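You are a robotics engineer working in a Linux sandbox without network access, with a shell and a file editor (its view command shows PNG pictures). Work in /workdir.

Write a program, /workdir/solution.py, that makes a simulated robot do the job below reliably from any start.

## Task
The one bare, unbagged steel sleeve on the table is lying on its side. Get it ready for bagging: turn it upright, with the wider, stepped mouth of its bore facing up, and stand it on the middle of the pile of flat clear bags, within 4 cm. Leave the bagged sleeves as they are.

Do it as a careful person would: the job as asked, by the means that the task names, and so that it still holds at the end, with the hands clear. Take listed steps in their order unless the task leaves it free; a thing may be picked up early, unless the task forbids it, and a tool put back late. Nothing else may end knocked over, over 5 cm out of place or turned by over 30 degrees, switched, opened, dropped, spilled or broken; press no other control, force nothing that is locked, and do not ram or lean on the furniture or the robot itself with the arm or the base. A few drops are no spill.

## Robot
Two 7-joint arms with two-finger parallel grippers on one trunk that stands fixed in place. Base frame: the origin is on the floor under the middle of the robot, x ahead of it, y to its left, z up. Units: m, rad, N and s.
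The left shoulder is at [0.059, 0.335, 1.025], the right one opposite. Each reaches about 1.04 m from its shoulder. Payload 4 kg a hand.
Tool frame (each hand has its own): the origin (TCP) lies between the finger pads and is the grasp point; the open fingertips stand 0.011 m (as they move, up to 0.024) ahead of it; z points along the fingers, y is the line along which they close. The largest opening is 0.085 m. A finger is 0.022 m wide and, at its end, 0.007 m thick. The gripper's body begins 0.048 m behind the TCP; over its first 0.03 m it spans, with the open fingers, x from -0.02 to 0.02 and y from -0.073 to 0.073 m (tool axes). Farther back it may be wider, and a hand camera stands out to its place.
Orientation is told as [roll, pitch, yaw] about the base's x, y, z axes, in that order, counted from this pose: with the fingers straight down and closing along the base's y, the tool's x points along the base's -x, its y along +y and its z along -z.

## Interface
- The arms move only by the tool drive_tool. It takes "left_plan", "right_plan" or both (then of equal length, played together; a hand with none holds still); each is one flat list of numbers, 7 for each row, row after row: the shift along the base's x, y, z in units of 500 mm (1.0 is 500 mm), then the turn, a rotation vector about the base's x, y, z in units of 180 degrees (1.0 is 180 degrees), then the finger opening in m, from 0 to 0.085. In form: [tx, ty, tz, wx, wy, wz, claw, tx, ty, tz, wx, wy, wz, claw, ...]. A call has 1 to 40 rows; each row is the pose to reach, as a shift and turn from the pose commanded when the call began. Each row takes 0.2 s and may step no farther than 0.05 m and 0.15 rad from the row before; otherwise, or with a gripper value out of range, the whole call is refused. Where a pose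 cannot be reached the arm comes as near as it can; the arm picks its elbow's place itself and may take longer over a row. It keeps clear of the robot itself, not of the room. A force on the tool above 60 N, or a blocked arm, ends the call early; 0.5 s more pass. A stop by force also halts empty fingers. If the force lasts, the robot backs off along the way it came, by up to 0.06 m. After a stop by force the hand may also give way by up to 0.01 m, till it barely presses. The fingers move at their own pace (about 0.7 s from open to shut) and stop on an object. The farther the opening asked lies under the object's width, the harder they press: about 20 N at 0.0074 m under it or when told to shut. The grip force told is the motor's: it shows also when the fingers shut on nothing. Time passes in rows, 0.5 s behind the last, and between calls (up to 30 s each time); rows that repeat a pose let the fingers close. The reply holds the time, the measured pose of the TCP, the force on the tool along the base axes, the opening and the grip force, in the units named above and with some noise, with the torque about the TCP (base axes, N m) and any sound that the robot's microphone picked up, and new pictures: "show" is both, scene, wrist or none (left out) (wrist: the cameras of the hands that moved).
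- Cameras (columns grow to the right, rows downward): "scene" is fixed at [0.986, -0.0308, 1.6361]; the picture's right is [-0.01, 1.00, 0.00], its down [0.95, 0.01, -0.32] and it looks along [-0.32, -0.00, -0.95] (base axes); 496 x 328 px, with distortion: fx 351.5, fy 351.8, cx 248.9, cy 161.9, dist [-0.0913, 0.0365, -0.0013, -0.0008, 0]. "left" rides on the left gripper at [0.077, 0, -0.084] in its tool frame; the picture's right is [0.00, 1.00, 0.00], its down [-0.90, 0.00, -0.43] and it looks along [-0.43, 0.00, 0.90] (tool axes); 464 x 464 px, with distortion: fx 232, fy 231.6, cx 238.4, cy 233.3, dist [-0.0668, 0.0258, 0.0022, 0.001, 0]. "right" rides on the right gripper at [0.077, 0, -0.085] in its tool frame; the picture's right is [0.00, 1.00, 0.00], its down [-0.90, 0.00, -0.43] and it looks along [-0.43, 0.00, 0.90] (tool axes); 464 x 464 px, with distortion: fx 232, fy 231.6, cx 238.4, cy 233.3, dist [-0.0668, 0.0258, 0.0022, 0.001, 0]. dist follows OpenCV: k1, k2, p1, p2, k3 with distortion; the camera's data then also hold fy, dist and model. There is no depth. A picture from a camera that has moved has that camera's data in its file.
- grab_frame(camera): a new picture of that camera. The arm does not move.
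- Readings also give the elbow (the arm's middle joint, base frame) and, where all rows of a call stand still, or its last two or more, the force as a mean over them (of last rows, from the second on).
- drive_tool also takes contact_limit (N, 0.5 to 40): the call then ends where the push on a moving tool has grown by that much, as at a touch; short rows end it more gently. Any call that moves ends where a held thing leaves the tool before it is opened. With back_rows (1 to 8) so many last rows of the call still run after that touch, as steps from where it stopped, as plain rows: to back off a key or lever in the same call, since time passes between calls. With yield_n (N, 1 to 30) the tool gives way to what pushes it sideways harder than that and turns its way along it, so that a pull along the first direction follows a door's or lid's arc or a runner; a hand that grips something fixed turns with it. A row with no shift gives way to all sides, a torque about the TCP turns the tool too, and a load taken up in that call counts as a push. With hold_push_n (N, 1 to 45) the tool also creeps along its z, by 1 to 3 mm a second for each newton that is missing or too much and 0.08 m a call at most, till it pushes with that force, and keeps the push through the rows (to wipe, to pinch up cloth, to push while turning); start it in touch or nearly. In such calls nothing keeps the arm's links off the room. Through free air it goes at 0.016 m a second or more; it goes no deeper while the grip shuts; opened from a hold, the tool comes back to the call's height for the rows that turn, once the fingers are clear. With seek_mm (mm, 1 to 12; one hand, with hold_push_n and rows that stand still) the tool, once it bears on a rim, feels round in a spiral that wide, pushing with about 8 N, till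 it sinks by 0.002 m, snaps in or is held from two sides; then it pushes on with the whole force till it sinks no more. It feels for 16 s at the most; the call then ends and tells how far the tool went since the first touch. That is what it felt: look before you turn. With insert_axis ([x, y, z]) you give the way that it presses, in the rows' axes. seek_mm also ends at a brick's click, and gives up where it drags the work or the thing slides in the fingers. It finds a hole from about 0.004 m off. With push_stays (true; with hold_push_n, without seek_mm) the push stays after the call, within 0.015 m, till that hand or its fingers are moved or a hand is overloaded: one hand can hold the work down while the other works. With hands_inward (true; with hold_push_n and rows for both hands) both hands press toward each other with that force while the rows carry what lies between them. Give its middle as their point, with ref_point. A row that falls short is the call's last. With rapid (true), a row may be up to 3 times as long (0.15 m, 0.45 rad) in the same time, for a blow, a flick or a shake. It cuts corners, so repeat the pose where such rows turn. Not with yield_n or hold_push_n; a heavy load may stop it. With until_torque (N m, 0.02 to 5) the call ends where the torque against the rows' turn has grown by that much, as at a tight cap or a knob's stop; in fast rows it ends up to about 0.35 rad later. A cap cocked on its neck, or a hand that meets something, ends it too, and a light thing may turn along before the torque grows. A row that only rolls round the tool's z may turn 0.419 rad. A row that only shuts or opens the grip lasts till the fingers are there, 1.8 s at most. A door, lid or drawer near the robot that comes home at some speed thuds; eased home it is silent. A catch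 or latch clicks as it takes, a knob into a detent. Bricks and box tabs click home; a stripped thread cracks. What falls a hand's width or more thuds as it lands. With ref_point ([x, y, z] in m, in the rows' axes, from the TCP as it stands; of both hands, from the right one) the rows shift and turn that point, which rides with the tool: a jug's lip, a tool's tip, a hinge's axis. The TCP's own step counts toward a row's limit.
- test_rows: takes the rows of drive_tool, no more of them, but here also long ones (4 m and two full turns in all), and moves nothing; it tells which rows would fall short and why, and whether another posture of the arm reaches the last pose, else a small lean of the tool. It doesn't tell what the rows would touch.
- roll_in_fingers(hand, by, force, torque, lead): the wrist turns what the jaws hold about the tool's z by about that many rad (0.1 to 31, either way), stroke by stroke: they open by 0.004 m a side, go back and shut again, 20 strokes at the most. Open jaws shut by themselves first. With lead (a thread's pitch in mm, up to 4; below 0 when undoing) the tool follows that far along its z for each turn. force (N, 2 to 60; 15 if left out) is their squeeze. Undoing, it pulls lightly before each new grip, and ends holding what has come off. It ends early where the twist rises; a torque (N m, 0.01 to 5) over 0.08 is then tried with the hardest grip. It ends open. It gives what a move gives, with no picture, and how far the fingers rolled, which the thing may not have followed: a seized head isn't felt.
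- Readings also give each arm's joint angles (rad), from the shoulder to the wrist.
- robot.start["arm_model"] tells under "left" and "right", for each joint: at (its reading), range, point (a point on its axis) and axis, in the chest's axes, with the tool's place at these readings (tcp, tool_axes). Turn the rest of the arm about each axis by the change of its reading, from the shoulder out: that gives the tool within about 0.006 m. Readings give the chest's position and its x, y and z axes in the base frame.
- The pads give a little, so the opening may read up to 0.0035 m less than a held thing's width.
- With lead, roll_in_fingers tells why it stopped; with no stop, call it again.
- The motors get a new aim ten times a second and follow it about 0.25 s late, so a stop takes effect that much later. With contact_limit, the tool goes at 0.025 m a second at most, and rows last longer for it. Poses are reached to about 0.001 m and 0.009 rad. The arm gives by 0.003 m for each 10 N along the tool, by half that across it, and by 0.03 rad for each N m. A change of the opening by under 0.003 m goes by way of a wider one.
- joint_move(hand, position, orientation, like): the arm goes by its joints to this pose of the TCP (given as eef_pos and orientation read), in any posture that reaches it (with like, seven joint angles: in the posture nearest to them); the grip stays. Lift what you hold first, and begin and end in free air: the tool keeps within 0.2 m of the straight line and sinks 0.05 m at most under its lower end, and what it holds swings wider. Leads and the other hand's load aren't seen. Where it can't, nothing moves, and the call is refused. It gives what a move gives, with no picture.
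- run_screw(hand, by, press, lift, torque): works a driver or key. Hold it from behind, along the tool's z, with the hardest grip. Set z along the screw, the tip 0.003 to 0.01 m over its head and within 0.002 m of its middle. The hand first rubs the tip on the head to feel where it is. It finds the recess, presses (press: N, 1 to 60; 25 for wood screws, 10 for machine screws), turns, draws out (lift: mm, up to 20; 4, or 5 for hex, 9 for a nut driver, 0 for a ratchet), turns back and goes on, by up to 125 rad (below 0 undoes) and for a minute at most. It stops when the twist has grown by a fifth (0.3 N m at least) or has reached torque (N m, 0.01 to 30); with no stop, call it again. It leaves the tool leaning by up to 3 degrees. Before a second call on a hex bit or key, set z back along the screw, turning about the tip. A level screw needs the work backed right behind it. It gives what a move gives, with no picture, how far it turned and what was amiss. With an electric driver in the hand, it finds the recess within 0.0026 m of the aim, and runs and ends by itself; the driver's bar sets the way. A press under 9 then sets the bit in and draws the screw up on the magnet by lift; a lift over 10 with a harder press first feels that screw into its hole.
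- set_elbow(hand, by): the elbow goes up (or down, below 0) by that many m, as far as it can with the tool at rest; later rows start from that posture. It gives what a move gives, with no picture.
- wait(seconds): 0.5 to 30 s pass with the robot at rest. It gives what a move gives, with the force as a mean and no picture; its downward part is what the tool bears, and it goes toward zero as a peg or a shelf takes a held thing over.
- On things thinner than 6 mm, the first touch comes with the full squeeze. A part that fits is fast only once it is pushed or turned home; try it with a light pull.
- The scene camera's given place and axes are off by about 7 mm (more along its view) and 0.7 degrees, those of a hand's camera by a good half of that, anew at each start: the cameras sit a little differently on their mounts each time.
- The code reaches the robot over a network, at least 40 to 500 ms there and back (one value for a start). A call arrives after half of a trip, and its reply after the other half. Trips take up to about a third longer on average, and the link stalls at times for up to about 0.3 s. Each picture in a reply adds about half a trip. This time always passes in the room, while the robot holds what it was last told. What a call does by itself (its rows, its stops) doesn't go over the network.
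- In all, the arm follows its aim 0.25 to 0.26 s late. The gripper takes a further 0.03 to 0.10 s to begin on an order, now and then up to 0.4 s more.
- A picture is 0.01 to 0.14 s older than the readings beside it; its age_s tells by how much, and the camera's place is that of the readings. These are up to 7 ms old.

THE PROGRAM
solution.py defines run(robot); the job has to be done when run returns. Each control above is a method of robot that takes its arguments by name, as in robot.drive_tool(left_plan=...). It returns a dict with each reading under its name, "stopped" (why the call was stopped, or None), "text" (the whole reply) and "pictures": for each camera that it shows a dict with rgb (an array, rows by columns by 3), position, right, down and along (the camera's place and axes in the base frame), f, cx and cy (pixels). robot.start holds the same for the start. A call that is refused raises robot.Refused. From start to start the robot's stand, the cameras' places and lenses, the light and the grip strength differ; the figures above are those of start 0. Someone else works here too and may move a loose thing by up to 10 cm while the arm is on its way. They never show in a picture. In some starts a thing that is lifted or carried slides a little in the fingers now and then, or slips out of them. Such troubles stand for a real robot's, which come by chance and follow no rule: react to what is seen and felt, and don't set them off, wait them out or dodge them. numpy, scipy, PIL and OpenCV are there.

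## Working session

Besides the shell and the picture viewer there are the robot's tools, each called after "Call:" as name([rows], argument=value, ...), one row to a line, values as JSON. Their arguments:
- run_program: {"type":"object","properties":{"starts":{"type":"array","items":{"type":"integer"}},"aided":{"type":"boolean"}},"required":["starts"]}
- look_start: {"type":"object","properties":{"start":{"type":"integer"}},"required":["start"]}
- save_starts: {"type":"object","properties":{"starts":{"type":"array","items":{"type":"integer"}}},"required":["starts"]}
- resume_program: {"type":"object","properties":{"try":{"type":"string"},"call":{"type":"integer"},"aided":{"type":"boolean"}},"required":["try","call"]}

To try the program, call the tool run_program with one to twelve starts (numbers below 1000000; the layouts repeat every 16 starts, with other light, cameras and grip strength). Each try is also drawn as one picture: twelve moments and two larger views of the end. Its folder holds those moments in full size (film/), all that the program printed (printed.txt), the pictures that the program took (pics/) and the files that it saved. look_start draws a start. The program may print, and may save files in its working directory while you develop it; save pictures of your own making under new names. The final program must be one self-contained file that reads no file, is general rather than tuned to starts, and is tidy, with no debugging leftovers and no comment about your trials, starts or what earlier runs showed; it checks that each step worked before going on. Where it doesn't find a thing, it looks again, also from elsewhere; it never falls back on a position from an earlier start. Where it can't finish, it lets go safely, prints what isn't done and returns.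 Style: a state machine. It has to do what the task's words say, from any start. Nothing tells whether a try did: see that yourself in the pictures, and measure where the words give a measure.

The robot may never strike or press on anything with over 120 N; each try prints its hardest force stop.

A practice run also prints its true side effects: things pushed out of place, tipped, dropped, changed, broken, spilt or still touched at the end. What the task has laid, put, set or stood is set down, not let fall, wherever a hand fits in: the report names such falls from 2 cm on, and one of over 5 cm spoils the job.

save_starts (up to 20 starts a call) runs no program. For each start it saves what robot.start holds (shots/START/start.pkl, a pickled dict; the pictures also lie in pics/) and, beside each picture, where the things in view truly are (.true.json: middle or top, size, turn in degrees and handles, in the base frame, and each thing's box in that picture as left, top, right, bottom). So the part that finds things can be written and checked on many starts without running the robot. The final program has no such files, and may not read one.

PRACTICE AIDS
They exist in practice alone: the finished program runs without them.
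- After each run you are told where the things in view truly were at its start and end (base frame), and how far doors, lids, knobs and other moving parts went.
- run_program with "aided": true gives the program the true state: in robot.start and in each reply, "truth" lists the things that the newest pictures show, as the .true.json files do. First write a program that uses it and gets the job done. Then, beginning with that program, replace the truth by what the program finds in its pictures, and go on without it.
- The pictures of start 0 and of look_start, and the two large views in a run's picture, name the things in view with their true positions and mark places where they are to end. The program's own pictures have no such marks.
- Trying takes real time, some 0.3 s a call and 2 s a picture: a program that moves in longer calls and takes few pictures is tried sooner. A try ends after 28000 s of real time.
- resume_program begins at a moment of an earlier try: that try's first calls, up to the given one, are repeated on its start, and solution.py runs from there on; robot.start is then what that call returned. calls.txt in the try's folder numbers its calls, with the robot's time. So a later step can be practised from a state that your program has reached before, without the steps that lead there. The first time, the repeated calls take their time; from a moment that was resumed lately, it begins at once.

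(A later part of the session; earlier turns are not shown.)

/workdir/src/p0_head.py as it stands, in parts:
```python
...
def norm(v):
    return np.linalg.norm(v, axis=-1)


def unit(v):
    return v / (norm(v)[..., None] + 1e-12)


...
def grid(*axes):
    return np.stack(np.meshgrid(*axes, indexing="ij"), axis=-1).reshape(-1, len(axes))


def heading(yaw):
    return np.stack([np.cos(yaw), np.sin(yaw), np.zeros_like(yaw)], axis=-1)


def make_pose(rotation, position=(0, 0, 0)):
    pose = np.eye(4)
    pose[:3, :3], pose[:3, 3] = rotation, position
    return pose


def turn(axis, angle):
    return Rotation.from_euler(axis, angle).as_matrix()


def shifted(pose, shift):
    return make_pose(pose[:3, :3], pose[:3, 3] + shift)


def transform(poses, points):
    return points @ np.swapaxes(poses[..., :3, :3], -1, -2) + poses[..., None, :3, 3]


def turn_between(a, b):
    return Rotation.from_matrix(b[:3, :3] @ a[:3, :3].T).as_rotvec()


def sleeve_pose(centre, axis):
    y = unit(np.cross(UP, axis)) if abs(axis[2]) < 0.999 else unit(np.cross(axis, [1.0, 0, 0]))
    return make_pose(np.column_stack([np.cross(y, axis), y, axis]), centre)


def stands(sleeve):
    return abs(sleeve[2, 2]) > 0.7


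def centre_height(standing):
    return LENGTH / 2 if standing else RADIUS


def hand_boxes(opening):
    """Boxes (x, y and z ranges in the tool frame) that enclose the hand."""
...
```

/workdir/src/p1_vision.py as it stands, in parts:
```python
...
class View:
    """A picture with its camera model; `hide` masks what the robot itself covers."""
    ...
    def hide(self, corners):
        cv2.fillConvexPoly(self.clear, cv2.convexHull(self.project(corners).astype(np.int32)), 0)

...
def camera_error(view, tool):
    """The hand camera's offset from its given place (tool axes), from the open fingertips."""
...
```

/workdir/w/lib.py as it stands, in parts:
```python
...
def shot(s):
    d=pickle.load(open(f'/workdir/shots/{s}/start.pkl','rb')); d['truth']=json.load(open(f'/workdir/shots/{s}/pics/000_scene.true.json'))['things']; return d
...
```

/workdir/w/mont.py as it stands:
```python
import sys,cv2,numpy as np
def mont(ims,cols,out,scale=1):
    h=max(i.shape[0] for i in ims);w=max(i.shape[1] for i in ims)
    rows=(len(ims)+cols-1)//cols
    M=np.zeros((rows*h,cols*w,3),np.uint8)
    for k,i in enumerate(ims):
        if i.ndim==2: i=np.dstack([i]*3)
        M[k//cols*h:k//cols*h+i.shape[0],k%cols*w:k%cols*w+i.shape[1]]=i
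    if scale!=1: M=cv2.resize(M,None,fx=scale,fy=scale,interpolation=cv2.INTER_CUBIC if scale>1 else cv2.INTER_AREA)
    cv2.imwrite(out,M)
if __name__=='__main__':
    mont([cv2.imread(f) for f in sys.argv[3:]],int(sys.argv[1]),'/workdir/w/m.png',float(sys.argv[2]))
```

```bash
cd /workdir/src; cat > p3_plan.py <<'EOF'
# ---------------------------------------------------------------------------------- planning

Obstacle = namedtuple("Obstacle", "middle sides height")    # an upright convex prism on the bench
Grip = namedtuple("Grip", "pose width opening")             # pose: the sleeve in the tool frame
Transfer = namedtuple("Transfer", "cost arm grip pick place")

SPINS = np.array([make_pose(turn("z", angle)) for angle in np.radians(np.arange(0, 360, 7.5))])
GRIPS = [Grip(make_pose(turn("y", angle), (0, 0, -0.002)), 2 * RADIUS, OPEN)
         for angle in np.radians(np.arange(0, 360, 5))]
GRIPS += [Grip(make_pose(turn("x", angle), (0, 0, 0.026)), LENGTH, LENGTH + 0.025)
          for angle in (-np.pi / 2, np.pi / 2)]
REGRIP_COST = 6.0


def prism(footprint, height):
    return Obstacle(footprint.mean(axis=0), ConvexHull(footprint).equations, height)


def round_obstacle(centre, radius, height):
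    return prism(centre[:2] + radius * heading(np.arange(16) * np.pi / 8)[:, :2], height)


def sleeve_points(pose):
    rim = RADIUS * heading(np.arange(24) * np.pi / 12)
    return transform(pose, np.vstack([rim + UP * LENGTH / 2, rim - UP * LENGTH / 2]))


def sleeve_obstacle(sleeve):
    return prism(sleeve_points(sleeve)[:, :2], 2 * centre_height(stands(sleeve)))


def hand_points(opening):
    return np.vstack([grid(*[np.linspace(a, b, 2 + int(abs(b - a) / 0.035)) for a, b in box])
                      for box in hand_boxes(opening)])


def clearance(poses, points, bench, obstacles):
    """For each pose, the least gap between the points it carries and the bench or an obstacle."""
    points = transform(poses, points)
    height = points[..., 2] - bench
    gap = height.copy()
    for obstacle in obstacles:
        low = height < obstacle.height + 0.05
        beside = (points[low][:, :2] @ obstacle.sides[:, :2].T + obstacle.sides[:, 2]).max(axis=1)
        gap[low] = np.minimum(gap[low], np.maximum(beside, height[low] - obstacle.height))
    return gap.min(axis=-1)


def hold_options(arms, sleeve, grip, bench, obstacles):
    """All tool poses that hold a resting sleeve with this grip, and their cost for each arm."""
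    poses = sleeve @ SPINS @ np.linalg.inv(grip.pose)
    costs = np.array([arm.strain(poses) for arm in arms]) + 4 * poses[:, 2, 1] ** 2
    usable = np.isfinite(costs).any(axis=0)
    if usable.any():
        near = [o for o in obstacles if (o.sides @ [*sleeve[:2, 3], 1]).max() < 0.2]
        gap = clearance(poses[usable], hand_points(grip.opening), bench, near)
        costs[:, usable] += np.where(gap > 0.001, np.maximum(0, 1 - gap / 0.012) ** 2 * 2, np.inf)
        gap = clearance(poses[usable], hand_points(grip.opening), bench - 1, [o._replace(height=o.height + 1) for o in near])
        costs[:, usable] += np.maximum(0, 1 - gap / 0.02) ** 2 * 3
    return poses, costs


def best_holds(arms, sleeve, bench, obstacles):
    """The cheapest tool pose and its cost, indexed [grip, arm]."""
    options = [hold_options(arms, sleeve, grip, bench, obstacles) for grip in GRIPS]
    return (np.array([poses[costs.argmin(axis=1)] for poses, costs in options]),
            np.array([costs.min(axis=1) for _, costs in options]))


def plan_transfers(arms, sleeve, goals, rests, bench, obstacles):
    """Pick-and-place moves that lead to a goal, directly or by way of rests; cheapest first.

    `goals` pairs each upright pose with a cost; `rests` are lying poses for gripping anew.
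    """
    picks, pick_costs = best_holds(arms, sleeve, bench, obstacles)
    hides_mouth = np.array([grip.pose[0, 2] < 0 for grip in GRIPS])
    pick_costs = pick_costs + 0.7 * hides_mouth[:, None]
    targets = [pose for pose, _ in goals] + rests
    places, costs = map(np.array, zip(*(best_holds(arms, pose, bench, obstacles) for pose in targets)))
    remaining = np.array([cost for _, cost in goals] + [np.inf] * len(rests))
    for _ in range(3):
        onward = (costs + remaining[:, None, None]).min(axis=0)
        remaining[len(goals):] = REGRIP_COST + (costs + onward).min(axis=(1, 2))[len(goals):]
    totals = pick_costs + costs + remaining[:, None, None]
    transfers = [Transfer(totals[t, g, a], arms[a], GRIPS[g], picks[g, a], places[t, g, a])
                 for t, g, a in np.argwhere(np.isfinite(totals))]
    return sorted(transfers, key=lambda transfer: transfer.cost)


def lean(direction):
    """The tool's axes when it leans from straight down to `direction` without rolling."""
    axis = np.cross(-UP, direction)
    return Rotation.from_rotvec(unit(axis) * np.arctan2(norm(axis), -direction[2])).as_matrix() @ FINGERS_DOWN


def roll_of(pose):
    rolled = lean(pose[:3, 2]).T @ pose[:3, :3]
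    return np.arctan2(rolled[1, 0], rolled[0, 0])


def wrapped(angle):
    return (angle + np.pi) % (2 * np.pi) - np.pi


def path_between(start, end, step, roll=None):
    """Eased poses from start to end, at most `step` apart; by default the roll is the short one."""
    roll = wrapped(roll_of(end) - roll_of(start)) if roll is None else roll
    shift, swing = end[:3, 3] - start[:3, 3], end[:3, 2] - start[:3, 2]
    count = 1 + int(1.35 * max(norm(shift) / step, (abs(roll) + 1.3 * norm(swing)) / 0.14))
    parts = np.arange(1, count + 1) / count
    parts -= 0.35 * np.sin(2 * np.pi * parts) / (2 * np.pi)
    return [make_pose(lean(unit(start[:3, 2] + part * swing)) @ turn("z", roll_of(start) + part * roll),
                      start[:3, 3] + part * shift) for part in parts]


def raised(path, points, margin, bench, obstacles):
    """The path lifted just enough, and smoothly, for the points to keep a margin."""
    poses, lift = np.array(path), np.zeros(len(path))
    for _ in range(80):
        tight = clearance(poses, points, bench, obstacles) < margin
        if not tight.any():
            break
        lift += 0.002 * tight
        poses[tight, 2, 3] += 0.002
    order = np.arange(len(path))
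    lift = (lift - 0.008 * np.abs(order[:, None] - order)).max(axis=1)
    return [shifted(pose, UP * height) for pose, height in zip(path, lift)]


def viewpoints(arms, target, axis, bench, obstacles):
    """Tool poses whose camera sees the target, into a mouth on `axis` if given; best first."""
    options = []
    angles = grid(np.radians(np.arange(-75, 76, 15)), np.radians(np.arange(10, 71, 10)),
                  np.radians(np.arange(0, 360, 20)))
    rotations = [lean(np.sin(tilt) * heading(yaw) - np.cos(tilt) * UP) @ turn("z", roll)
                 for yaw, tilt, roll in angles]
    for arm in arms:
        focus = transform(arm.camera, np.array([[0, 0.01, 0.25]]))[0]
        poses = np.array([make_pose(rotation, target - rotation @ focus) for rotation in rotations])
        sight = unit(target - (poses @ arm.camera)[:, :3, 3])
        costs = arm.strain(poses) + 8 * (sight[:, 2] + 0.72) ** 2
        costs += 0.15 * np.array([norm(turn_between(arm.pose, pose)) for pose in poses])
        costs += 2 * norm(poses[:, :3, 3] - arm.pose[:3, 3])
        if axis is not None:
            costs += 10 * np.maximum(0, 0.85 - np.abs(sight @ axis)) ** 2
        usable = np.isfinite(costs)
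        usable[usable] = clearance(poses[usable], hand_points(OPEN), bench, obstacles) > 0.03
        usable &= clearance(poses, hand_points(OPEN), bench, []) > 2 * RADIUS + 0.015
        options += [(cost, arm, pose) for cost, pose in zip(costs[usable], poses[usable])]
    return [option[1:] for option in sorted(options, key=lambda option: option[0])]


# -------------------------------------------------------------------------------------- arms

class Arm:
    """One arm: its commanded pose, its reach and its hand camera."""

    def __init__(self, robot, side):
        self.robot, self.side, self.reply = robot, side, robot.start
        self.outward = 1 if side == "left" else -1
        model = robot.start["arm_model"][side]
        joints = np.array([model["point"][i] for i in (1, 3, 5)] + [model["tcp"]])
        self.shoulder = robot.start["chest position"] + joints[0] @ np.array(robot.start["chest axes"])
        self.upper_arm, self.forearm, self.hand_length = norm(np.diff(joints, axis=0))
        self.pose, self.opening = self.measured_pose(), OPEN
        self.rest = make_pose(FINGERS_DOWN @ turn("z", -0.5 * self.outward), self.shoulder + [0.38, 0, 0])
        view = View(robot.start["pictures"][side])
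        self.given_camera = np.linalg.inv(self.pose) @ view.pose
        self.camera = shifted(self.given_camera, camera_error(view, self.pose))

    def reading(self, name):
        return self.reply[f"{self.side}_{name}"]

    def measured_pose(self):
        return make_pose(turn("xyz", self.reading("orientation")) @ FINGERS_DOWN, self.reading("eef_pos"))

    def look(self):
        """A new picture from the hand camera, and the tool pose that goes with it."""
        view = View(self.robot.grab_frame(camera=self.side)["pictures"][self.side])
        tool = view.pose @ np.linalg.inv(self.given_camera)
        view.pose = tool @ self.camera
        boxes = hand_boxes(self.reading("opening"))
        for box in boxes[:1] + boxes[-4:]:
            view.hide(transform(tool, grid(*box)))
        return view, tool

    def hide_in(self, view):
        tool = self.measured_pose()
        wrist = tool[:3, 3] - self.hand_length * tool[:3, 2]
        thickness = grid(*[(-0.045, 0.045)] * 3)
        for end in (np.array(self.reading("elbow")), tool[:3, 3] - 0.15 * tool[:3, 2]):
            view.hide(np.vstack([wrist + thickness, end + thickness]))
        for box in hand_boxes(self.reading("opening")):
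            view.hide(transform(tool, grid(*box)))

    def strain(self, poses):
        """A cost for how awkward each tool pose is; infinite when out of reach."""
        pointing = poses[:, :3, 2]
        reach = poses[:, :3, 3] - self.hand_length * pointing - self.shoulder
        span, forward = norm(reach), unit(reach)
        slack = self.upper_arm + self.forearm - span
        ahead = np.minimum((span ** 2 + self.forearm ** 2 - self.upper_arm ** 2) / (2 * span), self.forearm)
        elbow_side = np.array([0, 0.4 * self.outward, 1])
        elbow_side = unit(elbow_side - (forward @ elbow_side)[:, None] * forward)
        forearm = unit(ahead[:, None] * forward - np.sqrt(np.abs(self.forearm ** 2 - ahead ** 2))[:, None] * elbow_side)
        bend = np.arccos(np.clip(dot(forearm, pointing), -1, 1))
        to_roll_stop = np.arccos(np.clip(dot(unit(np.cross(forearm, pointing)), poses[:, :3, 1]), -1, 1))
        cost = (1.5 * np.maximum(0, 1 - slack / 0.05) ** 2 + 2 * np.maximum(0, bend - 1.3) ** 2
                + 2 * np.maximum(0, 1 - to_roll_stop / 0.5) ** 2)
        return np.where((slack > 0.008) & (bend < 1.95) & (pointing[:, 2] < -0.25), cost, np.inf)

    def rolls(self, start, end):
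        """The two ways to roll from start to end, first the one that avoids the wrist's stop."""
        middle = -2.4 * self.outward
        roll = wrapped(roll_of(end) - middle) - wrapped(roll_of(start) - middle)
        return [way for way in (roll, roll - np.copysign(2 * np.pi, roll)) if abs(way) < 5.5]

    def plan(self, path, opening):
        rows = [[*((pose[:3, 3] - self.pose[:3, 3]) / 0.5), *(turn_between(self.pose, pose) / np.pi), opening]
                for pose in path]
        return {f"{self.side}_plan": np.ravel(rows).tolist()}

    def can_follow(self, path):
        stride = 1 + len(path) // 36
        try:
            reply = self.robot.test_rows(**self.plan(path[::-stride][::-1], self.opening))
        except self.robot.Refused:
            return False
        return "fall short" not in reply["text"]

    def follow(self, path, opening=None, **options):
        """Drive along the path and settle; False if the arm was stopped or fell short."""
        self.opening = self.opening if opening is None else opening
        steps = []
        for start, end in zip([self.pose] + path, path):
            shift, rotation = end[:3, 3] - start[:3, 3], turn_between(start, end)
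            count = 1 + int(max(norm(shift) / 0.048, norm(rotation) / 0.145))
            steps += [make_pose(Rotation.from_rotvec(part * rotation).as_matrix() @ start[:3, :3],
                                start[:3, 3] + part * shift) for part in np.arange(1, count + 1) / count]
        steps += steps[-1:] * 2
        for first in range(0, len(steps), 20):
            chunk = steps[first:first + 20]
            self.reply = self.robot.drive_tool(**self.plan(chunk, self.opening), **options)
            self.pose, measured = chunk[-1], self.measured_pose()
            short = norm(measured[:3, 3] - self.pose[:3, 3]) > 0.008 or norm(turn_between(measured, self.pose)) > 0.06
            if self.reply["stopped"] or short:
                self.pose = measured
                return False
        return True

    def slide(self, shift, step, **options):
        return self.follow(path_between(self.pose, shifted(self.pose, shift), step), **options)

    def set_fingers(self, opening):
        return self.follow([self.pose] * 2, opening)


EOF
cd /workdir; cat > w/scramble.py <<'EOF'
import pickle, sys, time
class Scr:
    """Development only: moves the sleeve about with the true state and logs pictures."""
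    def __init__(s,robot,arms=None):
        s.r=robot; s.arms=arms or [Arm(robot,h) for h in ('left','right')]; s.log=[]
        s.rng=np.random.default_rng(int(robot.start['left_eef_pos'][0]*1e4+robot.start['left_eef_pos'][2]*1e6)+SEED)
        T=robot.start['truth']; t=[x for x in T if x['name']=='bare steel sleeve'][0]
        s.pile=np.array([x for x in T if x['name']=='pile of clear bags'][0]['top']); s.bench=0.768
        s.S=sleeve_pose(np.array(t['centre']),heading(np.radians(t['yaw']-90)))
        d=s.pile-[0.872,0.038,0.768]
        s.obs=[round_obstacle(np.array(p)+d[:2],BAGGED_RADIUS,0.04) for p in ([0.891,0.118],[1.051,-0.003],[1.092,-0.098])]
        s.obs.append(prism((np.array([0.982,0.448,0])+d+grid((-.2,.2),(-.15,.15),[0])@turn('z',np.radians(20)).T)[:,:2],0.115))
        s.arm=None
    def truth(s,r):
        l=[x for x in r.get('truth',[]) if x['name']=='bare steel sleeve']
        if not l: print('no truth'); return
        t=l[0]; ax=UP*np.sign(90-t['tilt']) if abs(t['tilt']-90)>45 else heading(np.radians(t['yaw']-90))
        if abs(t['tilt']-90)<45:
            if ax@s.S[:3,2]<0: ax=-ax
            if ax@s.S[:3,2]<0.9: print('AXIS DIFFERS',t,s.S[:3,2])
        print('truth',t['centre'],t['yaw'],t['tilt'],'expected',s.S[:3,3].round(3),s.S[:3,2].round(2))
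        s.S=sleeve_pose(np.array(t['centre']),ax)
    def snap(s,tag,cam,upd=True):
        r=s.r.grab_frame(camera=cam)
        if upd: s.truth(r)
        s.log.append(dict(tag=tag,cam=cam,pic=r['pictures'][cam],truth=r.get('truth'),S=s.S.copy(),replies=[{k:v for k,v in a.reply.items() if k not in('pictures','truth')} for a in s.arms]))
    def travel(s,arm,end,opening=OPEN):
        for roll in arm.rolls(arm.pose,end):
            p=raised(path_between(arm.pose,end,0.045,roll),hand_points(OPEN),0.02,s.bench,s.obs+[sleeve_obstacle(s.S)])+[end]
            yield p
    def use(s,arm):
        for o in s.arms:
            if o is not arm and norm(o.pose[:3,3]-o.rest[:3,3])>0.01:
                for p in s.travel(o,o.rest):
                    if o.can_follow(p): print('park',o.side,o.follow(p,OPEN),o.reading('joint angles')); break
                else: print('CANNOT PARK')
    def view(s,jit=0.04):
        for i,(arm,pose) in enumerate(viewpoints(s.arms,s.S[:3,3]+[*s.rng.normal(0,jit,2),0],s.S[:3,2],s.bench,s.obs)[:40:3]):
            s.use(arm)
            for p in s.travel(arm,pose):
                if arm.can_follow(p):
                    print('view',i,arm.side,arm.follow(p,OPEN),arm.reading('joint angles')); s.snap('view',arm.side); return
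        print('NO VIEW')
    def bring(s,target,pics=True):
        for hop in range(5):
            if norm(s.S[:3,3]-target[:3,3])<0.015 and s.S[:3,2]@target[:3,2]>0.97: return True
            t0=time.process_time()
            spot=s.pile+[-0.01,-0.05,RADIUS]
            T=plan_transfers(s.arms,s.S,[(target,0)],[sleeve_pose(spot,heading(y)) for y in np.arange(24)*np.pi/12],s.bench,s.obs)
            print('plans',len(T),round(time.process_time()-t0,1))
            ok=None
            for i,t in enumerate(T[:25]):
                a=t.arm; s.use(a); pre=shifted(t.pick,-0.07*t.pick[:3,2])
                pts=np.vstack([hand_points(t.grip.width),sleeve_points(t.grip.pose)])
                for p in s.travel(a,pre):
                    if not a.can_follow(p+[t.pick]): continue
                    for roll in a.rolls(t.pick,t.place):
                        c=raised([t.pick]+path_between(t.pick,t.place,0.02,roll),pts,0.012,s.bench,s.obs)
                        if a.can_follow(p+path_between(pre,t.pick,0.03)+c+[t.place]): ok=(p,c); break
                    if ok: break
                if ok: break
            if not ok: print('NO PLAN'); return False
            d=lambda P:(np.degrees([np.arctan2(P[1,2],P[0,2]),np.arccos(-P[2,2]),roll_of(P)]).round())
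            print('transfer',i,round(t.cost,2),a.side,t.grip.pose[:3,2].round(2),d(t.pick),d(t.place),round(roll,2))
            res=[a.follow(p,t.grip.opening)]
            if pics: s.snap('pre',a.side)
            res+=[a.follow(path_between(pre,t.pick,0.01),contact_limit=8),a.set_fingers(t.grip.width-0.02),a.reading('opening'),a.reading('joint angles')]
            res+=[a.follow(c,contact_limit=15),a.reply['stopped'],a.reading('joint angles')]
            s.S=a.pose@t.grip.pose
            if pics: s.snap('held',a.side,False); s.log[-1]['grip']=tuple(t.grip)
            res+=[a.slide(-UP*(a.pose[2,3]-t.place[2,3]+0.006),0.003,contact_limit=5),round(a.pose[2,3]-t.place[2,3],4)]
            s.S=t.place@t.grip.pose
            res+=[a.set_fingers(t.grip.opening),a.slide(-0.07*a.pose[:3,2],0.02),a.reply['time_s']]
            print(res); s.snap('back',a.side)
            if pics: s.view()
        return False
EOF
cat > w/collect.py <<'EOF'
SEED=0
def run(robot):
    sys.stdout=open('out.txt','w'); s=Scr(robot)
    try:
        for kind in s.rng.permutation(['lie','lie','down','up']):
            xy=s.pile[:2]+[s.rng.uniform(-0.07,0.02),s.rng.uniform(-0.22,-0.03)]
            b=0.768 if xy[1]>s.pile[1]-0.13 else 0.765
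            T=sleeve_pose(np.array([*xy,b+RADIUS]),heading(s.rng.uniform(0,6.28))) if kind=='lie' else sleeve_pose(np.array([*xy,b+LENGTH/2]),UP*(1 if kind=='up' else -1))
            print('== target',kind,T[:3,3].round(3),T[:3,2].round(2)); print(s.bring(T))
            s.use(None); s.snap('scene','scene')
    finally:
        pickle.dump((dict(robot.start),s.log),open('log.pkl','wb')); sys.stdout.flush()
EOF
cat src/p[0-9]_*.py w/scramble.py w/collect.py > solution.py; cd w; python3 -c "
from lib import *
SEED=0
exec(open('scramble.py').read())
class R: start=shot(0)
s=Scr(R)
d=lambda P:(np.degrees([np.arctan2(P[1,2],P[0,2]),np.arccos(-P[2,2]),roll_of(P)]).round())
goal=sleeve_pose(s.pile+[0,-0.011,LENGTH/2],UP);spot=s.pile+[-0.01,-0.05,RADIUS]
rests=[sleeve_pose(spot,heading(y)) for y in np.arange(24)*np.pi/12]
for S in [s.S]+[sleeve_pose(s.S[:3,3],heading(np.radians(y))) for y in (0,90,130,230)]+[sleeve_pose(s.S[:3,3]+[0.1,0,0],s.S[:3,2]),sleeve_pose(goal[:3,3],-UP)]:
    t0=time.time();T=plan_transfers(s.arms,S,[(goal,0)],rests,0.768,s.obs)
    print(S[:3,2],len(T),round(time.time()-t0,1))
    for t in T[:2]: print('  ',round(t.cost,2),t.arm.side,t.grip.pose[:3,2].round(2),d(t.pick),d(t.place),(t.place@t.grip.pose)[:3,2])
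t0=time.time();V=viewpoints(s.arms,s.S[:3,3],s.S[:3,2],0.768,s.obs);print(time.time()-t0,[(a.side,d(p),p[:3,3]) for a,p in V[:2]])
"
```

```text
[-0.974  0.225  0.   ] 253 1.7
   2.86 right [ 0.82  0.   -0.57] [-2. 36. 15.] [ 45.  55. 135.] [0. 0. 1.]
   3.36 right [ 0.87  0.   -0.5 ] [11. 33. 17.] [ 45.  60. 135.] [-0. -0.  1.]
[1. 0. 0.] 249 1.7
   13.86 right [0.34 0.   0.94] [ -0.  70. 180.] [ 60.  70. 120.] [0.5   0.866 0.   ]
   13.86 right [0.42 0.   0.91] [ -0.  65. 180.] [ 45.  65. 135.] [0.707 0.707 0.   ]
[0. 1. 0.] 52 1.7
   7.86 left [0. 1. 0.] [ 0. 53. -0.] [ -45.   53. -135.] [-0.707 -0.707  0.   ]
   7.86 left [ 0. -1.  0.] [  0.  68. 180.] [-45.  53.  45.] [-0.707 -0.707  0.   ]
[-0.643  0.766  0.   ] 153 1.7
   3.96 left [ 0.82  0.   -0.57] [-39.  36.  52.] [ 22.  55. 158.] [0. 0. 1.]
   4.12 left [ 0.87  0.   -0.5 ] [-37.  31.  52.] [ 22.  60. 158.] [-0.  0.  1.]
[-0.643 -0.766  0.   ] 153 1.7
   2.16 right [ 0.82  0.   -0.57] [ 39.  36. -52.] [ 45.  55. 135.] [0. 0. 1.]
   3.24 right [ 0.87  0.   -0.5 ] [ 26.  33. -54.] [ 45.  60. 135.] [-0. -0.  1.]
[-0.974  0.225  0.   ] 62 1.6
   8.92 left [-0.5   0.   -0.87] [  -9.   60. -163.] [ 15.  60. 165.] [-0.966 -0.259 -0.   ]
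   9.01 left [-0.5   0.   -0.87] [  -9.   60. -163.] [  -0.   60. -180.] [-1.  0. -0.]
[-0. -0. -1.] 34 1.6
   16.41 right [-0.82  0.    0.57] [ 53.  55. 128.] [ 34.  36. -47.] [ 0.707  0.707 -0.   ]
   16.73 right [-0.87  0.    0.5 ] [ 53.  60. 128.] [ 32.  31. -47.] [ 0.707  0.707 -0.   ]
0.2201850414276123 [('left', array([-45.,  30., -20.]), array([0.78 , 0.041, 0.91 ])), ('left', array([-30.,  30., -20.]), array([0.771, 0.027, 0.905]))]
```

Call:
run_program(starts=[16,17], aided=true)

```text
start 16: the program crashed; ended at 0 s after 0 calls; force stops 0; side effects: none; picture: runs/005_start16/film.png
truly, at the start (base frame, m): bare steel sleeve middle [0.868, 0.009, 0.802], turned -103.0 degrees; bagged steel sleeve middle [0.846, 0.394, 0.804], turned -160.0 degrees; bagged steel sleeve middle [0.859, 0.36, 0.804], turned -128.0 degrees; bagged steel sleeve middle [0.834, 0.429, 0.804], turned 20.0 degrees; bagged steel sleeve middle [0.872, 0.326, 0.804], turned -160.0 degrees; bagged steel sleeve middle [0.821, 0.463, 0.804], turned 52.0 degrees; bagged steel sleeve middle [0.884, 0.291, 0.804], turned -160.0 degrees; bagged steel sleeve middle [0.808, 0.497, 0.804], turned -160.0 degrees; bagged steel sleeve middle [0.891, 0.118, 0.785], turned -90.0 degrees; bagged steel sleeve middle [0.913, 0.419, 0.804], turned 20.0 degrees; bagged steel sleeve middle [0.926, 0.385, 0.804], turned 20.0 degrees; bagged steel sleeve middle [0.9, 0.454, 0.804], turned 20.0 degrees; bagged steel sleeve middle [0.938, 0.351, 0.804], turned -160.0 degrees; bagged steel sleeve middle [0.887, 0.488, 0.804], turned -160.0 degrees; bagged steel sleeve middle [0.951, 0.316, 0.804], turned 20.0 degrees; bagged steel sleeve middle [0.875, 0.522, 0.804], turned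 20.0 degrees
truly, at the end (base frame, m): bare steel sleeve middle [0.868, 0.009, 0.802], turned -103.0 degrees; bagged steel sleeve middle [0.846, 0.394, 0.804], turned -160.0 degrees; bagged steel sleeve middle [0.859, 0.36, 0.804], turned -128.0 degrees; bagged steel sleeve middle [0.834, 0.429, 0.804], turned 20.0 degrees; bagged steel sleeve middle [0.872, 0.326, 0.804], turned -160.0 degrees; bagged steel sleeve middle [0.821, 0.463, 0.804], turned 52.0 degrees; bagged steel sleeve middle [0.884, 0.291, 0.804], turned -160.0 degrees; bagged steel sleeve middle [0.808, 0.497, 0.804], turned -160.0 degrees; bagged steel sleeve middle [0.891, 0.118, 0.785], turned -90.0 degrees; bagged steel sleeve middle [0.913, 0.419, 0.804], turned 20.0 degrees; bagged steel sleeve middle [0.926, 0.385, 0.804], turned 20.0 degrees; bagged steel sleeve middle [0.9, 0.454, 0.804], turned 20.0 degrees; bagged steel sleeve middle [0.938, 0.351, 0.804], turned -160.0 degrees; bagged steel sleeve middle [0.887, 0.488, 0.804], turned -160.0 degrees; bagged steel sleeve middle [0.951, 0.316, 0.804], turned 20.0 degrees; bagged steel sleeve middle [0.875, 0.522, 0.804], turned 20.0 degrees
Traceback (most recent call last):
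  File "solution.py", line 631, in run
    sys.stdout=open('out.txt','w'); s=Scr(robot)
                                      ~~~^^^^^^^
  File "solution.py", line 560, in __init__
    s.pile=np.array([x for x in T if x['name']=='pile of clear bags'][0]['top']); s.bench=0.768
                    ~~~~~~~~~~~~~~~~~~~~~~~~~~~~~~~~~~~~~~~~~~~~~~~~~^^^
IndexError: list index out of range

start 17: the program ran to its end; ended at 214 s after 119 calls; force stops 0; side effects: none; picture: runs/005_start17/film.png
truly, at the start (base frame, m): bare steel sleeve middle [0.868, 0.059, 0.802], turned -103.0 degrees; pile of clear bags top [0.872, 0.088, 0.768], turned -96.0 degrees; bagged steel sleeve middle [0.891, 0.168, 0.785], turned -90.0 degrees; flat clear bag middle [0.873, 0.089, 0.766]; flat clear bag middle [0.87, 0.067, 0.768]; flat clear bag middle [0.868, 0.056, 0.767]; bagged steel sleeve middle [0.926, 0.435, 0.804], turned 20.0 degrees; bagged steel sleeve middle [0.887, 0.538, 0.804], turned -160.0 degrees
truly, at the end (base frame, m): bare steel sleeve middle [0.803, 0.018, 0.801], turned -10.0 degrees; pile of clear bags top [0.872, 0.088, 0.768], turned -96.0 degrees; counter's clear key middle [0.753, -0.428, 0.794], slid to -0.0 (shut 0.0, open 0.002); counter's plus key middle [0.753, -0.462, 0.794], slid to -0.0 (shut 0.0, open 0.002); piece counter middle [0.775, -0.445, 0.779], turned -90.0 degrees
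truly, parts that move: counter's clear key slides from 0 (shut) to 2 (open) mm: -0 at the start, -0 to -0 on the way, -0 at the end; counter's plus key slides from 0 (shut) to 2 (open) mm: -0 at the start, -0 to -0 on the way, -0 at the end
```

```bash
cd /workdir; grep -vE "^(truth|plans|park.*True|view.*True)" runs/005_start16/out.txt | cut -c1-230 | head -50
```

```text
(no output)
```

```bash
cd /workdir; grep -vE "^(truth|plans|park.*True|view.*True)" runs/005_start17/out.txt | sed 's/np.float64//g' | cut -c1-230 | head -40; python3 w/mont.py 2 1.3 runs/005_start1{6,7}/pics/000_scene.png
```

```text
== target lie [ 0.836 -0.1    0.799] [0.08 1.   0.  ]
transfer 3 6.5 left [ 0.64  0.   -0.77] [-7. 50. 17.] [-30.  50.  30.] 0.24
[True, True, True, 0.0677, [0.241, 1.175, -0.356, 1.124, 1.747, 0.412, 1.648], True, None, [0.003, 1.22, -0.656, 1.114, 1.41, 0.208, 2.361], False, (0.0005), True, True, 26.8]
transfer 0 0.0 right [ 0. -1.  0.] [ 61.  68. 119.] [  -4.   68. -176.] 1.14
[True, True, True, 0.0345, [-0.099, 1.464, -0.773, 0.862, -0.754, 0.475, 1.892], True, None, [-0.099, 1.714, -1.475, 1.484, -0.25, -1.443, 1.515], False, (0.0003), True, True, 68.9]
True
== target down [0.841 0.039 0.786] [-0. -0. -1.]
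transfer 2 7.79 right [0. 1. 0.] [-4. 53.  4.] [ 45.  60. 135.] 2.29
[True, True, True, 0.0344, [-0.038, 1.354, -1.11, 1.388, -0.88, -1.126, -1.751], True, None, [0.005, 2.028, -2.449, 1.134, -0.775, -0.981, -3.058], False, (-0.0004), True, True, 116.3]
transfer 2 3.01 left [0.42 0.   0.91] [ -43.   65. -129.] [-7. 25.  7.] 2.39
[True, True, True, 0.068, [-0.241, 1.487, -1.012, 1.162, 0.171, -0.075, 1.185], True, None, [0.291, 1.309, -0.531, 0.517, 0.733, 0.993, 2.644], False, (0.0038), True, True, 162.9]
True
== target up [ 0.816 -0.126  0.782] [0. 0. 1.]
NO PLAN
False
== target lie [0.806 0.006 0.802] [0.16 0.99 0.  ]
transfer 0 1.83 right [0.57 0.   0.82] [ 15.  35. -15.] [76. 55. 95.] 1.92
[True, True, True, 0.068, [0.216, 1.503, -1.356, 0.686, -1.377, -1.005, -0.754], True, None, [-0.124, 1.735, -1.876, 0.696, -1.993, -0.997, -1.984], False, (0.0075), True, True, 202.0]
True
```

View /workdir/w/m.png

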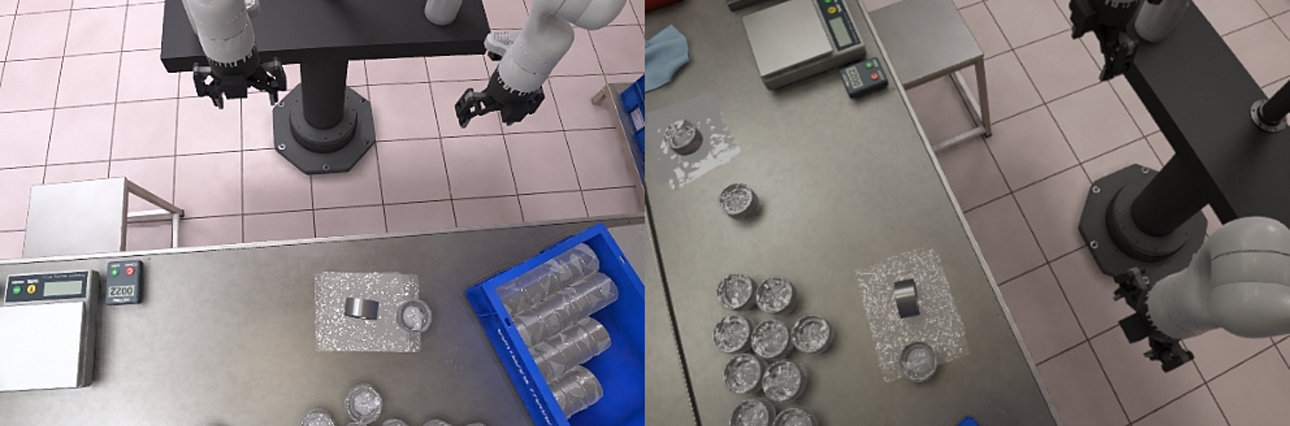

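```bash
cd /workdir; grep -E "^(park|view)" runs/005_start17/out.txt | head -20; python3 - <<'EOF'
s=open('w/scramble.py').read()
s=s.replace("s.pile=np.array([x for x in T if x['name']=='pile of clear bags'][0]['top'])","s.pile=np.array(t['centre'])+[0.004,0.029,-0.034]")
s=s.replace("                else: print('CANNOT PARK')\n","                else: print('CANNOT PARK')\n                print('untangle',o.untangle(),o.reading('joint angles'))\n")
s=s.replace("a.follow(c,contact_limit=15)","a.follow(c)")
open('w/scramble.py','w').write(s)
s=open('src/p3_plan.py').read()
s=s.replace('''    def slide(self''','''    def untangle(self):
        """From high above the bench, go by the joints to the rest pose in the starting posture."""
        posture = self.robot.start[f"{self.side}_joint angles"]
        if self.at_rest() and np.abs(np.subtract(self.reading("joint angles"), posture)).max() < 1.3:
            return True
        orientation = Rotation.from_matrix(self.rest[:3, :3] @ FINGERS_DOWN).as_euler("xyz")
        try:
            self.reply = self.robot.joint_move(hand=self.side, position=self.rest[:3, 3].tolist(),
                                               orientation=orientation.tolist(), like=list(posture))
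        except self.robot.Refused:
            return False
        self.pose = self.measured_pose()
        return self.at_rest()

    def at_rest(self):
        return norm(self.pose[:3, 3] - self.rest[:3, 3]) < 0.02

    def slide(self''')
open('src/p3_plan.py','w').write(s)
EOF
cat src/p[0-9]_*.py w/scramble.py w/collect.py > solution.py
```

```text
park right True [-0.391, 0.236, -0.466, 1.688, 0.108, 1.244, 2.545]
view 0 left True [-0.068, 0.981, -0.855, 1.215, 0.913, 0.749, 2.262]
park left True [-0.817, 0.384, -1.11, 1.689, 0.36, 1.297, 2.278]
view 0 right True [-0.349, 1.696, -2.152, 1.299, -1.229, -1.382, 1.62]
park right True [-0.869, 0.929, -1.848, 1.682, -2.251, -1.719, -1.463]
view 0 right True [0.386, 1.524, -2.018, 0.852, -0.813, -1.712, -2.121]
park right True [-0.857, 0.951, -1.873, 1.693, -2.231, -1.738, -1.491]
view 0 left True [-0.058, 1.035, -0.705, 0.846, 0.387, 1.133, 2.396]
park left True [-0.62, 0.281, -0.778, 1.691, 0.204, 1.255, 2.438]
view 0 right True [-0.353, 1.836, -1.85, 1.279, -1.934, -0.686, -2.314]
park right True [-0.855, 0.953, -1.873, 1.674, -2.236, -1.756, -1.482]
```

Call:
run_program(starts=[16,18,19,20,21,22,23,24], aided=true)

```text
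start 16: the program ran to its end; ended at 209 s after 125 calls; force stops 0; side effects: none; picture: runs/006_start16/film.png
truly, at the start (base frame, m): bare steel sleeve middle [0.868, 0.009, 0.802], turned -103.0 degrees; bagged steel sleeve middle [0.846, 0.394, 0.804], turned -160.0 degrees; bagged steel sleeve middle [0.859, 0.36, 0.804], turned -128.0 degrees; bagged steel sleeve middle [0.834, 0.429, 0.804], turned 20.0 degrees; bagged steel sleeve middle [0.872, 0.326, 0.804], turned -160.0 degrees; bagged steel sleeve middle [0.821, 0.463, 0.804], turned 52.0 degrees; bagged steel sleeve middle [0.884, 0.291, 0.804], turned -160.0 degrees; bagged steel sleeve middle [0.808, 0.497, 0.804], turned -160.0 degrees; bagged steel sleeve middle [0.891, 0.118, 0.785], turned -90.0 degrees; bagged steel sleeve middle [0.913, 0.419, 0.804], turned 20.0 degrees; bagged steel sleeve middle [0.926, 0.385, 0.804], turned 20.0 degrees; bagged steel sleeve middle [0.9, 0.454, 0.804], turned 20.0 degrees; bagged steel sleeve middle [0.938, 0.351, 0.804], turned -160.0 degrees; bagged steel sleeve middle [0.887, 0.488, 0.804], turned -160.0 degrees; bagged steel sleeve middle [0.951, 0.316, 0.804], turned 20.0 degrees; bagged steel sleeve middle [0.875, 0.522, 0.804], turned 20.0 degrees
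truly, at the end (base frame, m): bare steel sleeve middle [0.857, -0.145, 0.799], turned -115.0 degrees; pile of clear bags top [0.872, 0.038, 0.768], turned -96.0 degrees; counter's clear key middle [0.753, -0.478, 0.794], slid to -0.0 (shut 0.0, open 0.002); counter's plus key middle [0.753, -0.512, 0.794], slid to -0.0 (shut 0.0, open 0.002); piece counter middle [0.775, -0.495, 0.779], turned -90.0 degrees
truly, parts that move: counter's clear key slides from 0 (shut) to 2 (open) mm: -0 at the start, -0 to -0 on the way, -0 at the end; counter's plus key slides from 0 (shut) to 2 (open) mm: -0 at the start, -0 to -0 on the way, -0 at the end

start 18: the program ran to its end; ended at 214 s after 108 calls; force stops 0; side effects: none; picture: runs/006_start18/film.png
truly, at the start (base frame, m): bare steel sleeve middle [0.818, 0.009, 0.802], turned -103.0 degrees; pile of clear bags top [0.822, 0.038, 0.768], turned -96.0 degrees; counter's clear key middle [0.703, -0.478, 0.794], slid to -0.0 (shut 0.0, open 0.002); bagged steel sleeve middle [0.809, 0.36, 0.804], turned -128.0 degrees; bagged steel sleeve middle [0.822, 0.326, 0.804], turned -160.0 degrees; bagged steel sleeve middle [0.796, 0.394, 0.804], turned -160.0 degrees; bagged steel sleeve middle [0.834, 0.291, 0.804], turned -160.0 degrees; bagged steel sleeve middle [0.784, 0.429, 0.804], turned 20.0 degrees; counter's plus key middle [0.703, -0.512, 0.794], slid to -0.0 (shut 0.0, open 0.002); piece counter middle [0.725, -0.495, 0.779], turned -90.0 degrees; bagged steel sleeve middle [0.771, 0.463, 0.804], turned 52.0 degrees; flat clear bag middle [0.818, 0.006, 0.767]; bagged steel sleeve middle [0.758, 0.497, 0.804], turned -160.0 degrees
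truly, at the end (base frame, m): bare steel sleeve middle [0.79, -0.008, 0.786], turned 104.0 degrees; pile of clear bags top [0.822, 0.038, 0.768], turned -96.0 degrees; counter's clear key middle [0.703, -0.478, 0.794], slid to -0.0 (shut 0.0, open 0.002); counter's plus key middle [0.703, -0.512, 0.794], slid to -0.0 (shut 0.0, open 0.002); piece counter middle [0.725, -0.495, 0.779], turned -90.0 degrees; bagged steel sleeve middle [0.771, 0.463, 0.804], turned 52.0 degrees; bagged steel sleeve middle [0.784, 0.429, 0.804], turned 20.0 degrees; bagged steel sleeve middle [0.758, 0.497, 0.804], turned -160.0 degrees; bagged steel sleeve middle [0.796, 0.394, 0.804], turned -160.0 degrees; bagged steel sleeve middle [0.809, 0.36, 0.804], turned -128.0 degrees; bagged steel sleeve middle [0.822, 0.326, 0.804], turned -160.0 degrees
truly, parts that move: counter's clear key slides from 0 (shut) to 2 (open) mm: -0 at the start, -0 to -0 on the way, -0 at the end; counter's plus key slides from 0 (shut) to 2 (open) mm: -0 at the start, -0 to -0 on the way, -0 at the end

start 19: the program ran to its end; ended at 198 s after 108 calls; force stops 0; side effects: none; picture: runs/006_start19/film.png
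truly, at the start (base frame, m): bare steel sleeve middle [0.868, 0.009, 0.802], turned -103.0 degrees; bagged steel sleeve middle [0.846, 0.394, 0.804], turned -160.0 degrees; bagged steel sleeve middle [0.834, 0.429, 0.804], turned 20.0 degrees; bagged steel sleeve middle [0.859, 0.36, 0.804], turned -128.0 degrees; bagged steel sleeve middle [0.821, 0.463, 0.804], turned 52.0 degrees; bagged steel sleeve middle [0.872, 0.326, 0.804], turned -160.0 degrees; bagged steel sleeve middle [0.808, 0.497, 0.804], turned -160.0 degrees; bagged steel sleeve middle [0.884, 0.291, 0.804], turned -160.0 degrees
truly, at the end (base frame, m): bare steel sleeve middle [0.863, -0.1, 0.799], turned 7.0 degrees; pile of clear bags top [0.872, 0.038, 0.768], turned -96.0 degrees; counter's clear key middle [0.753, -0.478, 0.794], slid to -0.0 (shut 0.0, open 0.002); counter's plus key middle [0.753, -0.512, 0.794], slid to -0.0 (shut 0.0, open 0.002); piece counter middle [0.775, -0.495, 0.779], turned -90.0 degrees
truly, parts that move: counter's clear key slides from 0 (shut) to 2 (open) mm: -0 at the start, -0 to -0 on the way, -0 at the end; counter's plus key slides from 0 (shut) to 2 (open) mm: -0 at the start, -0 to -0 on the way, -0 at the end

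start 20: the program ran to its end; ended at 240 s after 133 calls; force stops 0; side effects: none; picture: runs/006_start20/film.png
truly, at the start (base frame, m): bare steel sleeve middle [0.868, 0.059, 0.802], turned -103.0 degrees; pile of clear bags top [0.872, 0.088, 0.768], turned -96.0 degrees; bagged steel sleeve middle [0.885, 0.341, 0.804], turned -160.0 degrees; counter's clear key middle [0.753, -0.428, 0.794], slid to -0.0 (shut 0.0, open 0.002); bagged steel sleeve middle [0.891, 0.168, 0.785], turned -90.0 degrees; counter's plus key middle [0.753, -0.462, 0.794], slid to -0.0 (shut 0.0, open 0.002); piece counter middle [0.775, -0.445, 0.779], turned -90.0 degrees; bagged steel sleeve middle [0.926, 0.435, 0.804], turned 20.0 degrees; bagged steel sleeve middle [0.913, 0.469, 0.804], turned 20.0 degrees; bagged steel sleeve middle [0.938, 0.401, 0.804], turned -160.0 degrees; flat clear bag middle [0.873, 0.089, 0.766]
truly, at the end (base frame, m): bare steel sleeve middle [0.853, 0.01, 0.786], turned 129.0 degrees; pile of clear bags top [0.872, 0.088, 0.768], turned -96.0 degrees; counter's clear key middle [0.753, -0.428, 0.794], slid to -0.0 (shut 0.0, open 0.002); counter's plus key middle [0.753, -0.462, 0.794], slid to -0.0 (shut 0.0, open 0.002); piece counter middle [0.775, -0.445, 0.779], turned -90.0 degrees
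truly, parts that move: counter's clear key slides from 0 (shut) to 2 (open) mm: -0 at the start, -0 to -0 on the way, -0 at the end; counter's plus key slides from 0 (shut) to 2 (open) mm: -0 at the start, -0 to -0 on the way, -0 at the end

start 21: the program ran to its end; ended at 142 s after 67 calls; force stops 0; side effects: none; picture: runs/006_start21/film.png
truly, at the start (base frame, m): bare steel sleeve middle [0.818, 0.009, 0.802], turned -103.0 degrees; pile of clear bags top [0.822, 0.038, 0.768], turned -96.0 degrees; bagged steel sleeve middle [0.822, 0.326, 0.804], turned -160.0 degrees; bagged steel sleeve middle [0.834, 0.291, 0.804], turned -160.0 degrees; bagged steel sleeve middle [0.809, 0.36, 0.804], turned -128.0 degrees; bagged steel sleeve middle [0.796, 0.394, 0.804], turned -160.0 degrees; counter's clear key middle [0.703, -0.478, 0.794], slid to -0.0 (shut 0.0, open 0.002); bagged steel sleeve middle [0.784, 0.429, 0.804], turned 20.0 degrees; bagged steel sleeve middle [0.841, 0.118, 0.785], turned -90.0 degrees; bagged steel sleeve middle [0.771, 0.463, 0.804], turned 52.0 degrees; counter's plus key middle [0.703, -0.512, 0.794], slid to -0.0 (shut 0.0, open 0.002); flat clear bag middle [0.823, 0.039, 0.766]; piece counter middle [0.725, -0.495, 0.779], turned -90.0 degrees; bagged steel sleeve middle [0.758, 0.497, 0.804], turned -160.0 degrees; flat clear bag middle [0.82, 0.017, 0.768]; flat clear bag middle [0.818, 0.006, 0.767]
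truly, at the end (base frame, m): bare steel sleeve middle [0.756, -0.168, 0.799], turned -23.0 degrees; pile of clear bags top [0.822, 0.038, 0.768], turned -96.0 degrees; counter's clear key middle [0.703, -0.478, 0.794], slid to -0.0 (shut 0.0, open 0.002); counter's plus key middle [0.703, -0.512, 0.794], slid to -0.0 (shut 0.0, open 0.002); piece counter middle [0.725, -0.495, 0.779], turned -90.0 degrees; bagged steel sleeve middle [0.771, 0.463, 0.804], turned 52.0 degrees; bagged steel sleeve middle [0.784, 0.429, 0.804], turned 20.0 degrees; bagged steel sleeve middle [0.758, 0.497, 0.804], turned -160.0 degrees; bagged steel sleeve middle [0.796, 0.394, 0.804], turned -160.0 degrees; bagged steel sleeve middle [0.809, 0.36, 0.804], turned -128.0 degrees; bagged steel sleeve middle [0.822, 0.326, 0.804], turned -160.0 degrees
truly, parts that move: counter's clear key slides from 0 (shut) to 2 (open) mm: -0 at the start, -0 to -0 on the way, -0 at the end; counter's plus key slides from 0 (shut) to 2 (open) mm: -0 at the start, -0 to -0 on the way, -0 at the end

start 22: the program ran to its end; ended at 196 s after 111 calls; force stops 0; side effects: none; picture: runs/006_start22/film.png
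truly, at the start (base frame, m): bare steel sleeve middle [0.868, 0.009, 0.802], turned -103.0 degrees; counter's clear key middle [0.753, -0.478, 0.794], slid to -0.0 (shut 0.0, open 0.002); counter's plus key middle [0.753, -0.512, 0.794], slid to -0.0 (shut 0.0, open 0.002); piece counter middle [0.775, -0.495, 0.779], turned -90.0 degrees; bagged steel sleeve middle [0.834, 0.429, 0.804], turned 20.0 degrees; bagged steel sleeve middle [0.846, 0.394, 0.804], turned -160.0 degrees; bagged steel sleeve middle [0.821, 0.463, 0.804], turned 52.0 degrees; bagged steel sleeve middle [0.859, 0.36, 0.804], turned -128.0 degrees; bagged steel sleeve middle [0.808, 0.497, 0.804], turned -160.0 degrees; bagged steel sleeve middle [0.872, 0.326, 0.804], turned -160.0 degrees; bagged steel sleeve middle [0.884, 0.291, 0.804], turned -160.0 degrees; bagged steel sleeve middle [0.9, 0.454, 0.804], turned 20.0 degrees; bagged steel sleeve middle [0.913, 0.42, 0.804], turned 20.0 degrees; bagged steel sleeve middle [0.887, 0.488, 0.804], turned -160.0 degrees; bagged steel sleeve middle [0.925, 0.385, 0.804], turned 20.0 degrees; bagged steel sleeve middle [0.875, 0.523, 0.804], turned 20.0 degrees
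truly, at the end (base frame, m): bare steel sleeve middle [0.82, -0.08, 0.784], turned 157.0 degrees; pile of clear bags top [0.872, 0.038, 0.768], turned -96.0 degrees; counter's clear key middle [0.753, -0.478, 0.794], slid to -0.0 (shut 0.0, open 0.002); counter's plus key middle [0.753, -0.512, 0.794], slid to -0.0 (shut 0.0, open 0.002); piece counter middle [0.775, -0.495, 0.779], turned -90.0 degrees
truly, parts that move: counter's clear key slides from 0 (shut) to 2 (open) mm: -0 at the start, -0 to -0 on the way, -0 at the end; counter's plus key slides from 0 (shut) to 2 (open) mm: -0 at the start, -0 to -0 on the way, -0 at the end

start 23: the program ran to its end; ended at 323 s after 175 calls; force stops 0; side effects: none; picture: runs/006_start23/film.png
truly, at the start (base frame, m): bare steel sleeve middle [0.868, 0.059, 0.802], turned -103.0 degrees; bagged steel sleeve middle [0.846, 0.444, 0.804], turned -160.0 degrees; bagged steel sleeve middle [0.859, 0.41, 0.804], turned -128.0 degrees; bagged steel sleeve middle [0.834, 0.479, 0.804], turned 20.0 degrees; bagged steel sleeve middle [0.872, 0.376, 0.804], turned -160.0 degrees; bagged steel sleeve middle [0.821, 0.513, 0.804], turned 52.0 degrees; bagged steel sleeve middle [0.885, 0.341, 0.804], turned -160.0 degrees; bagged steel sleeve middle [0.808, 0.547, 0.804], turned -160.0 degrees; counter's clear key middle [0.753, -0.428, 0.794], slid to -0.0 (shut 0.0, open 0.002); bagged steel sleeve middle [0.891, 0.168, 0.785], turned -90.0 degrees; bagged steel sleeve middle [0.913, 0.469, 0.804], turned 20.0 degrees; bagged steel sleeve middle [0.926, 0.435, 0.804], turned 20.0 degrees; bagged steel sleeve middle [0.9, 0.504, 0.804], turned 20.0 degrees; bagged steel sleeve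 middle [0.938, 0.401, 0.804], turned -160.0 degrees; counter's plus key middle [0.753, -0.462, 0.794], slid to -0.0 (shut 0.0, open 0.002); bagged steel sleeve middle [0.887, 0.538, 0.804], turned -160.0 degrees
truly, at the end (base frame, m): bare steel sleeve middle [0.831, -0.033, 0.784], turned -15.0 degrees; pile of clear bags top [0.872, 0.088, 0.768], turned -96.0 degrees; counter's clear key middle [0.753, -0.428, 0.794], slid to -0.0 (shut 0.0, open 0.002); counter's plus key middle [0.753, -0.462, 0.794], slid to -0.0 (shut 0.0, open 0.002); piece counter middle [0.775, -0.445, 0.779], turned -90.0 degrees
truly, parts that move: counter's clear key slides from 0 (shut) to 2 (open) mm: -0 at the start, -0 to -0 on the way, -0 at the end; counter's plus key slides from 0 (shut) to 2 (open) mm: -0 at the start, -0 to -0 on the way, -0 at the end

start 24: the program ran to its end; ended at 137 s after 95 calls; force stops 0; side effects: none; picture: runs/006_start24/film.png
truly, at the start (base frame, m): bare steel sleeve middle [0.818, 0.009, 0.802], turned -103.0 degrees; pile of clear bags top [0.822, 0.038, 0.768], turned -96.0 degrees; counter's clear key middle [0.703, -0.478, 0.794], slid to -0.0 (shut 0.0, open 0.002); bagged steel sleeve middle [0.822, 0.326, 0.804], turned -160.0 degrees; bagged steel sleeve middle [0.834, 0.291, 0.804], turned -160.0 degrees; bagged steel sleeve middle [0.809, 0.36, 0.804], turned -128.0 degrees; bagged steel sleeve middle [0.796, 0.394, 0.804], turned -160.0 degrees; bagged steel sleeve middle [0.841, 0.118, 0.785], turned -90.0 degrees; counter's plus key middle [0.703, -0.512, 0.794], slid to -0.0 (shut 0.0, open 0.002); bagged steel sleeve middle [0.784, 0.429, 0.804], turned 20.0 degrees; piece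 counter middle [0.725, -0.495, 0.779], turned -90.0 degrees; flat clear bag middle [0.818, 0.006, 0.767]; bagged steel sleeve middle [0.771, 0.463, 0.804], turned 52.0 degrees
truly, at the end (base frame, m): bare steel sleeve middle [0.838, -0.035, 0.801], turned 111.0 degrees; pile of clear bags top [0.822, 0.038, 0.768], turned -96.0 degrees; counter's clear key middle [0.703, -0.478, 0.794], slid to -0.0 (shut 0.0, open 0.002); counter's plus key middle [0.703, -0.512, 0.794], slid to -0.0 (shut 0.0, open 0.002); piece counter middle [0.725, -0.495, 0.779], turned -90.0 degrees; bagged steel sleeve middle [0.771, 0.463, 0.804], turned 52.0 degrees; bagged steel sleeve middle [0.784, 0.429, 0.804], turned 20.0 degrees; bagged steel sleeve middle [0.758, 0.497, 0.804], turned -160.0 degrees; bagged steel sleeve middle [0.796, 0.394, 0.804], turned -160.0 degrees; bagged steel sleeve middle [0.809, 0.36, 0.804], turned -128.0 degrees; bagged steel sleeve middle [0.822, 0.326, 0.804], turned -160.0 degrees
truly, parts that move: counter's clear key slides from 0 (shut) to 2 (open) mm: -0 at the start, -0 to -0 on the way, -0 at the end; counter's plus key slides from 0 (shut) to 2 (open) mm: -0 at the start, -0 to -0 on the way, -0 at the end
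```

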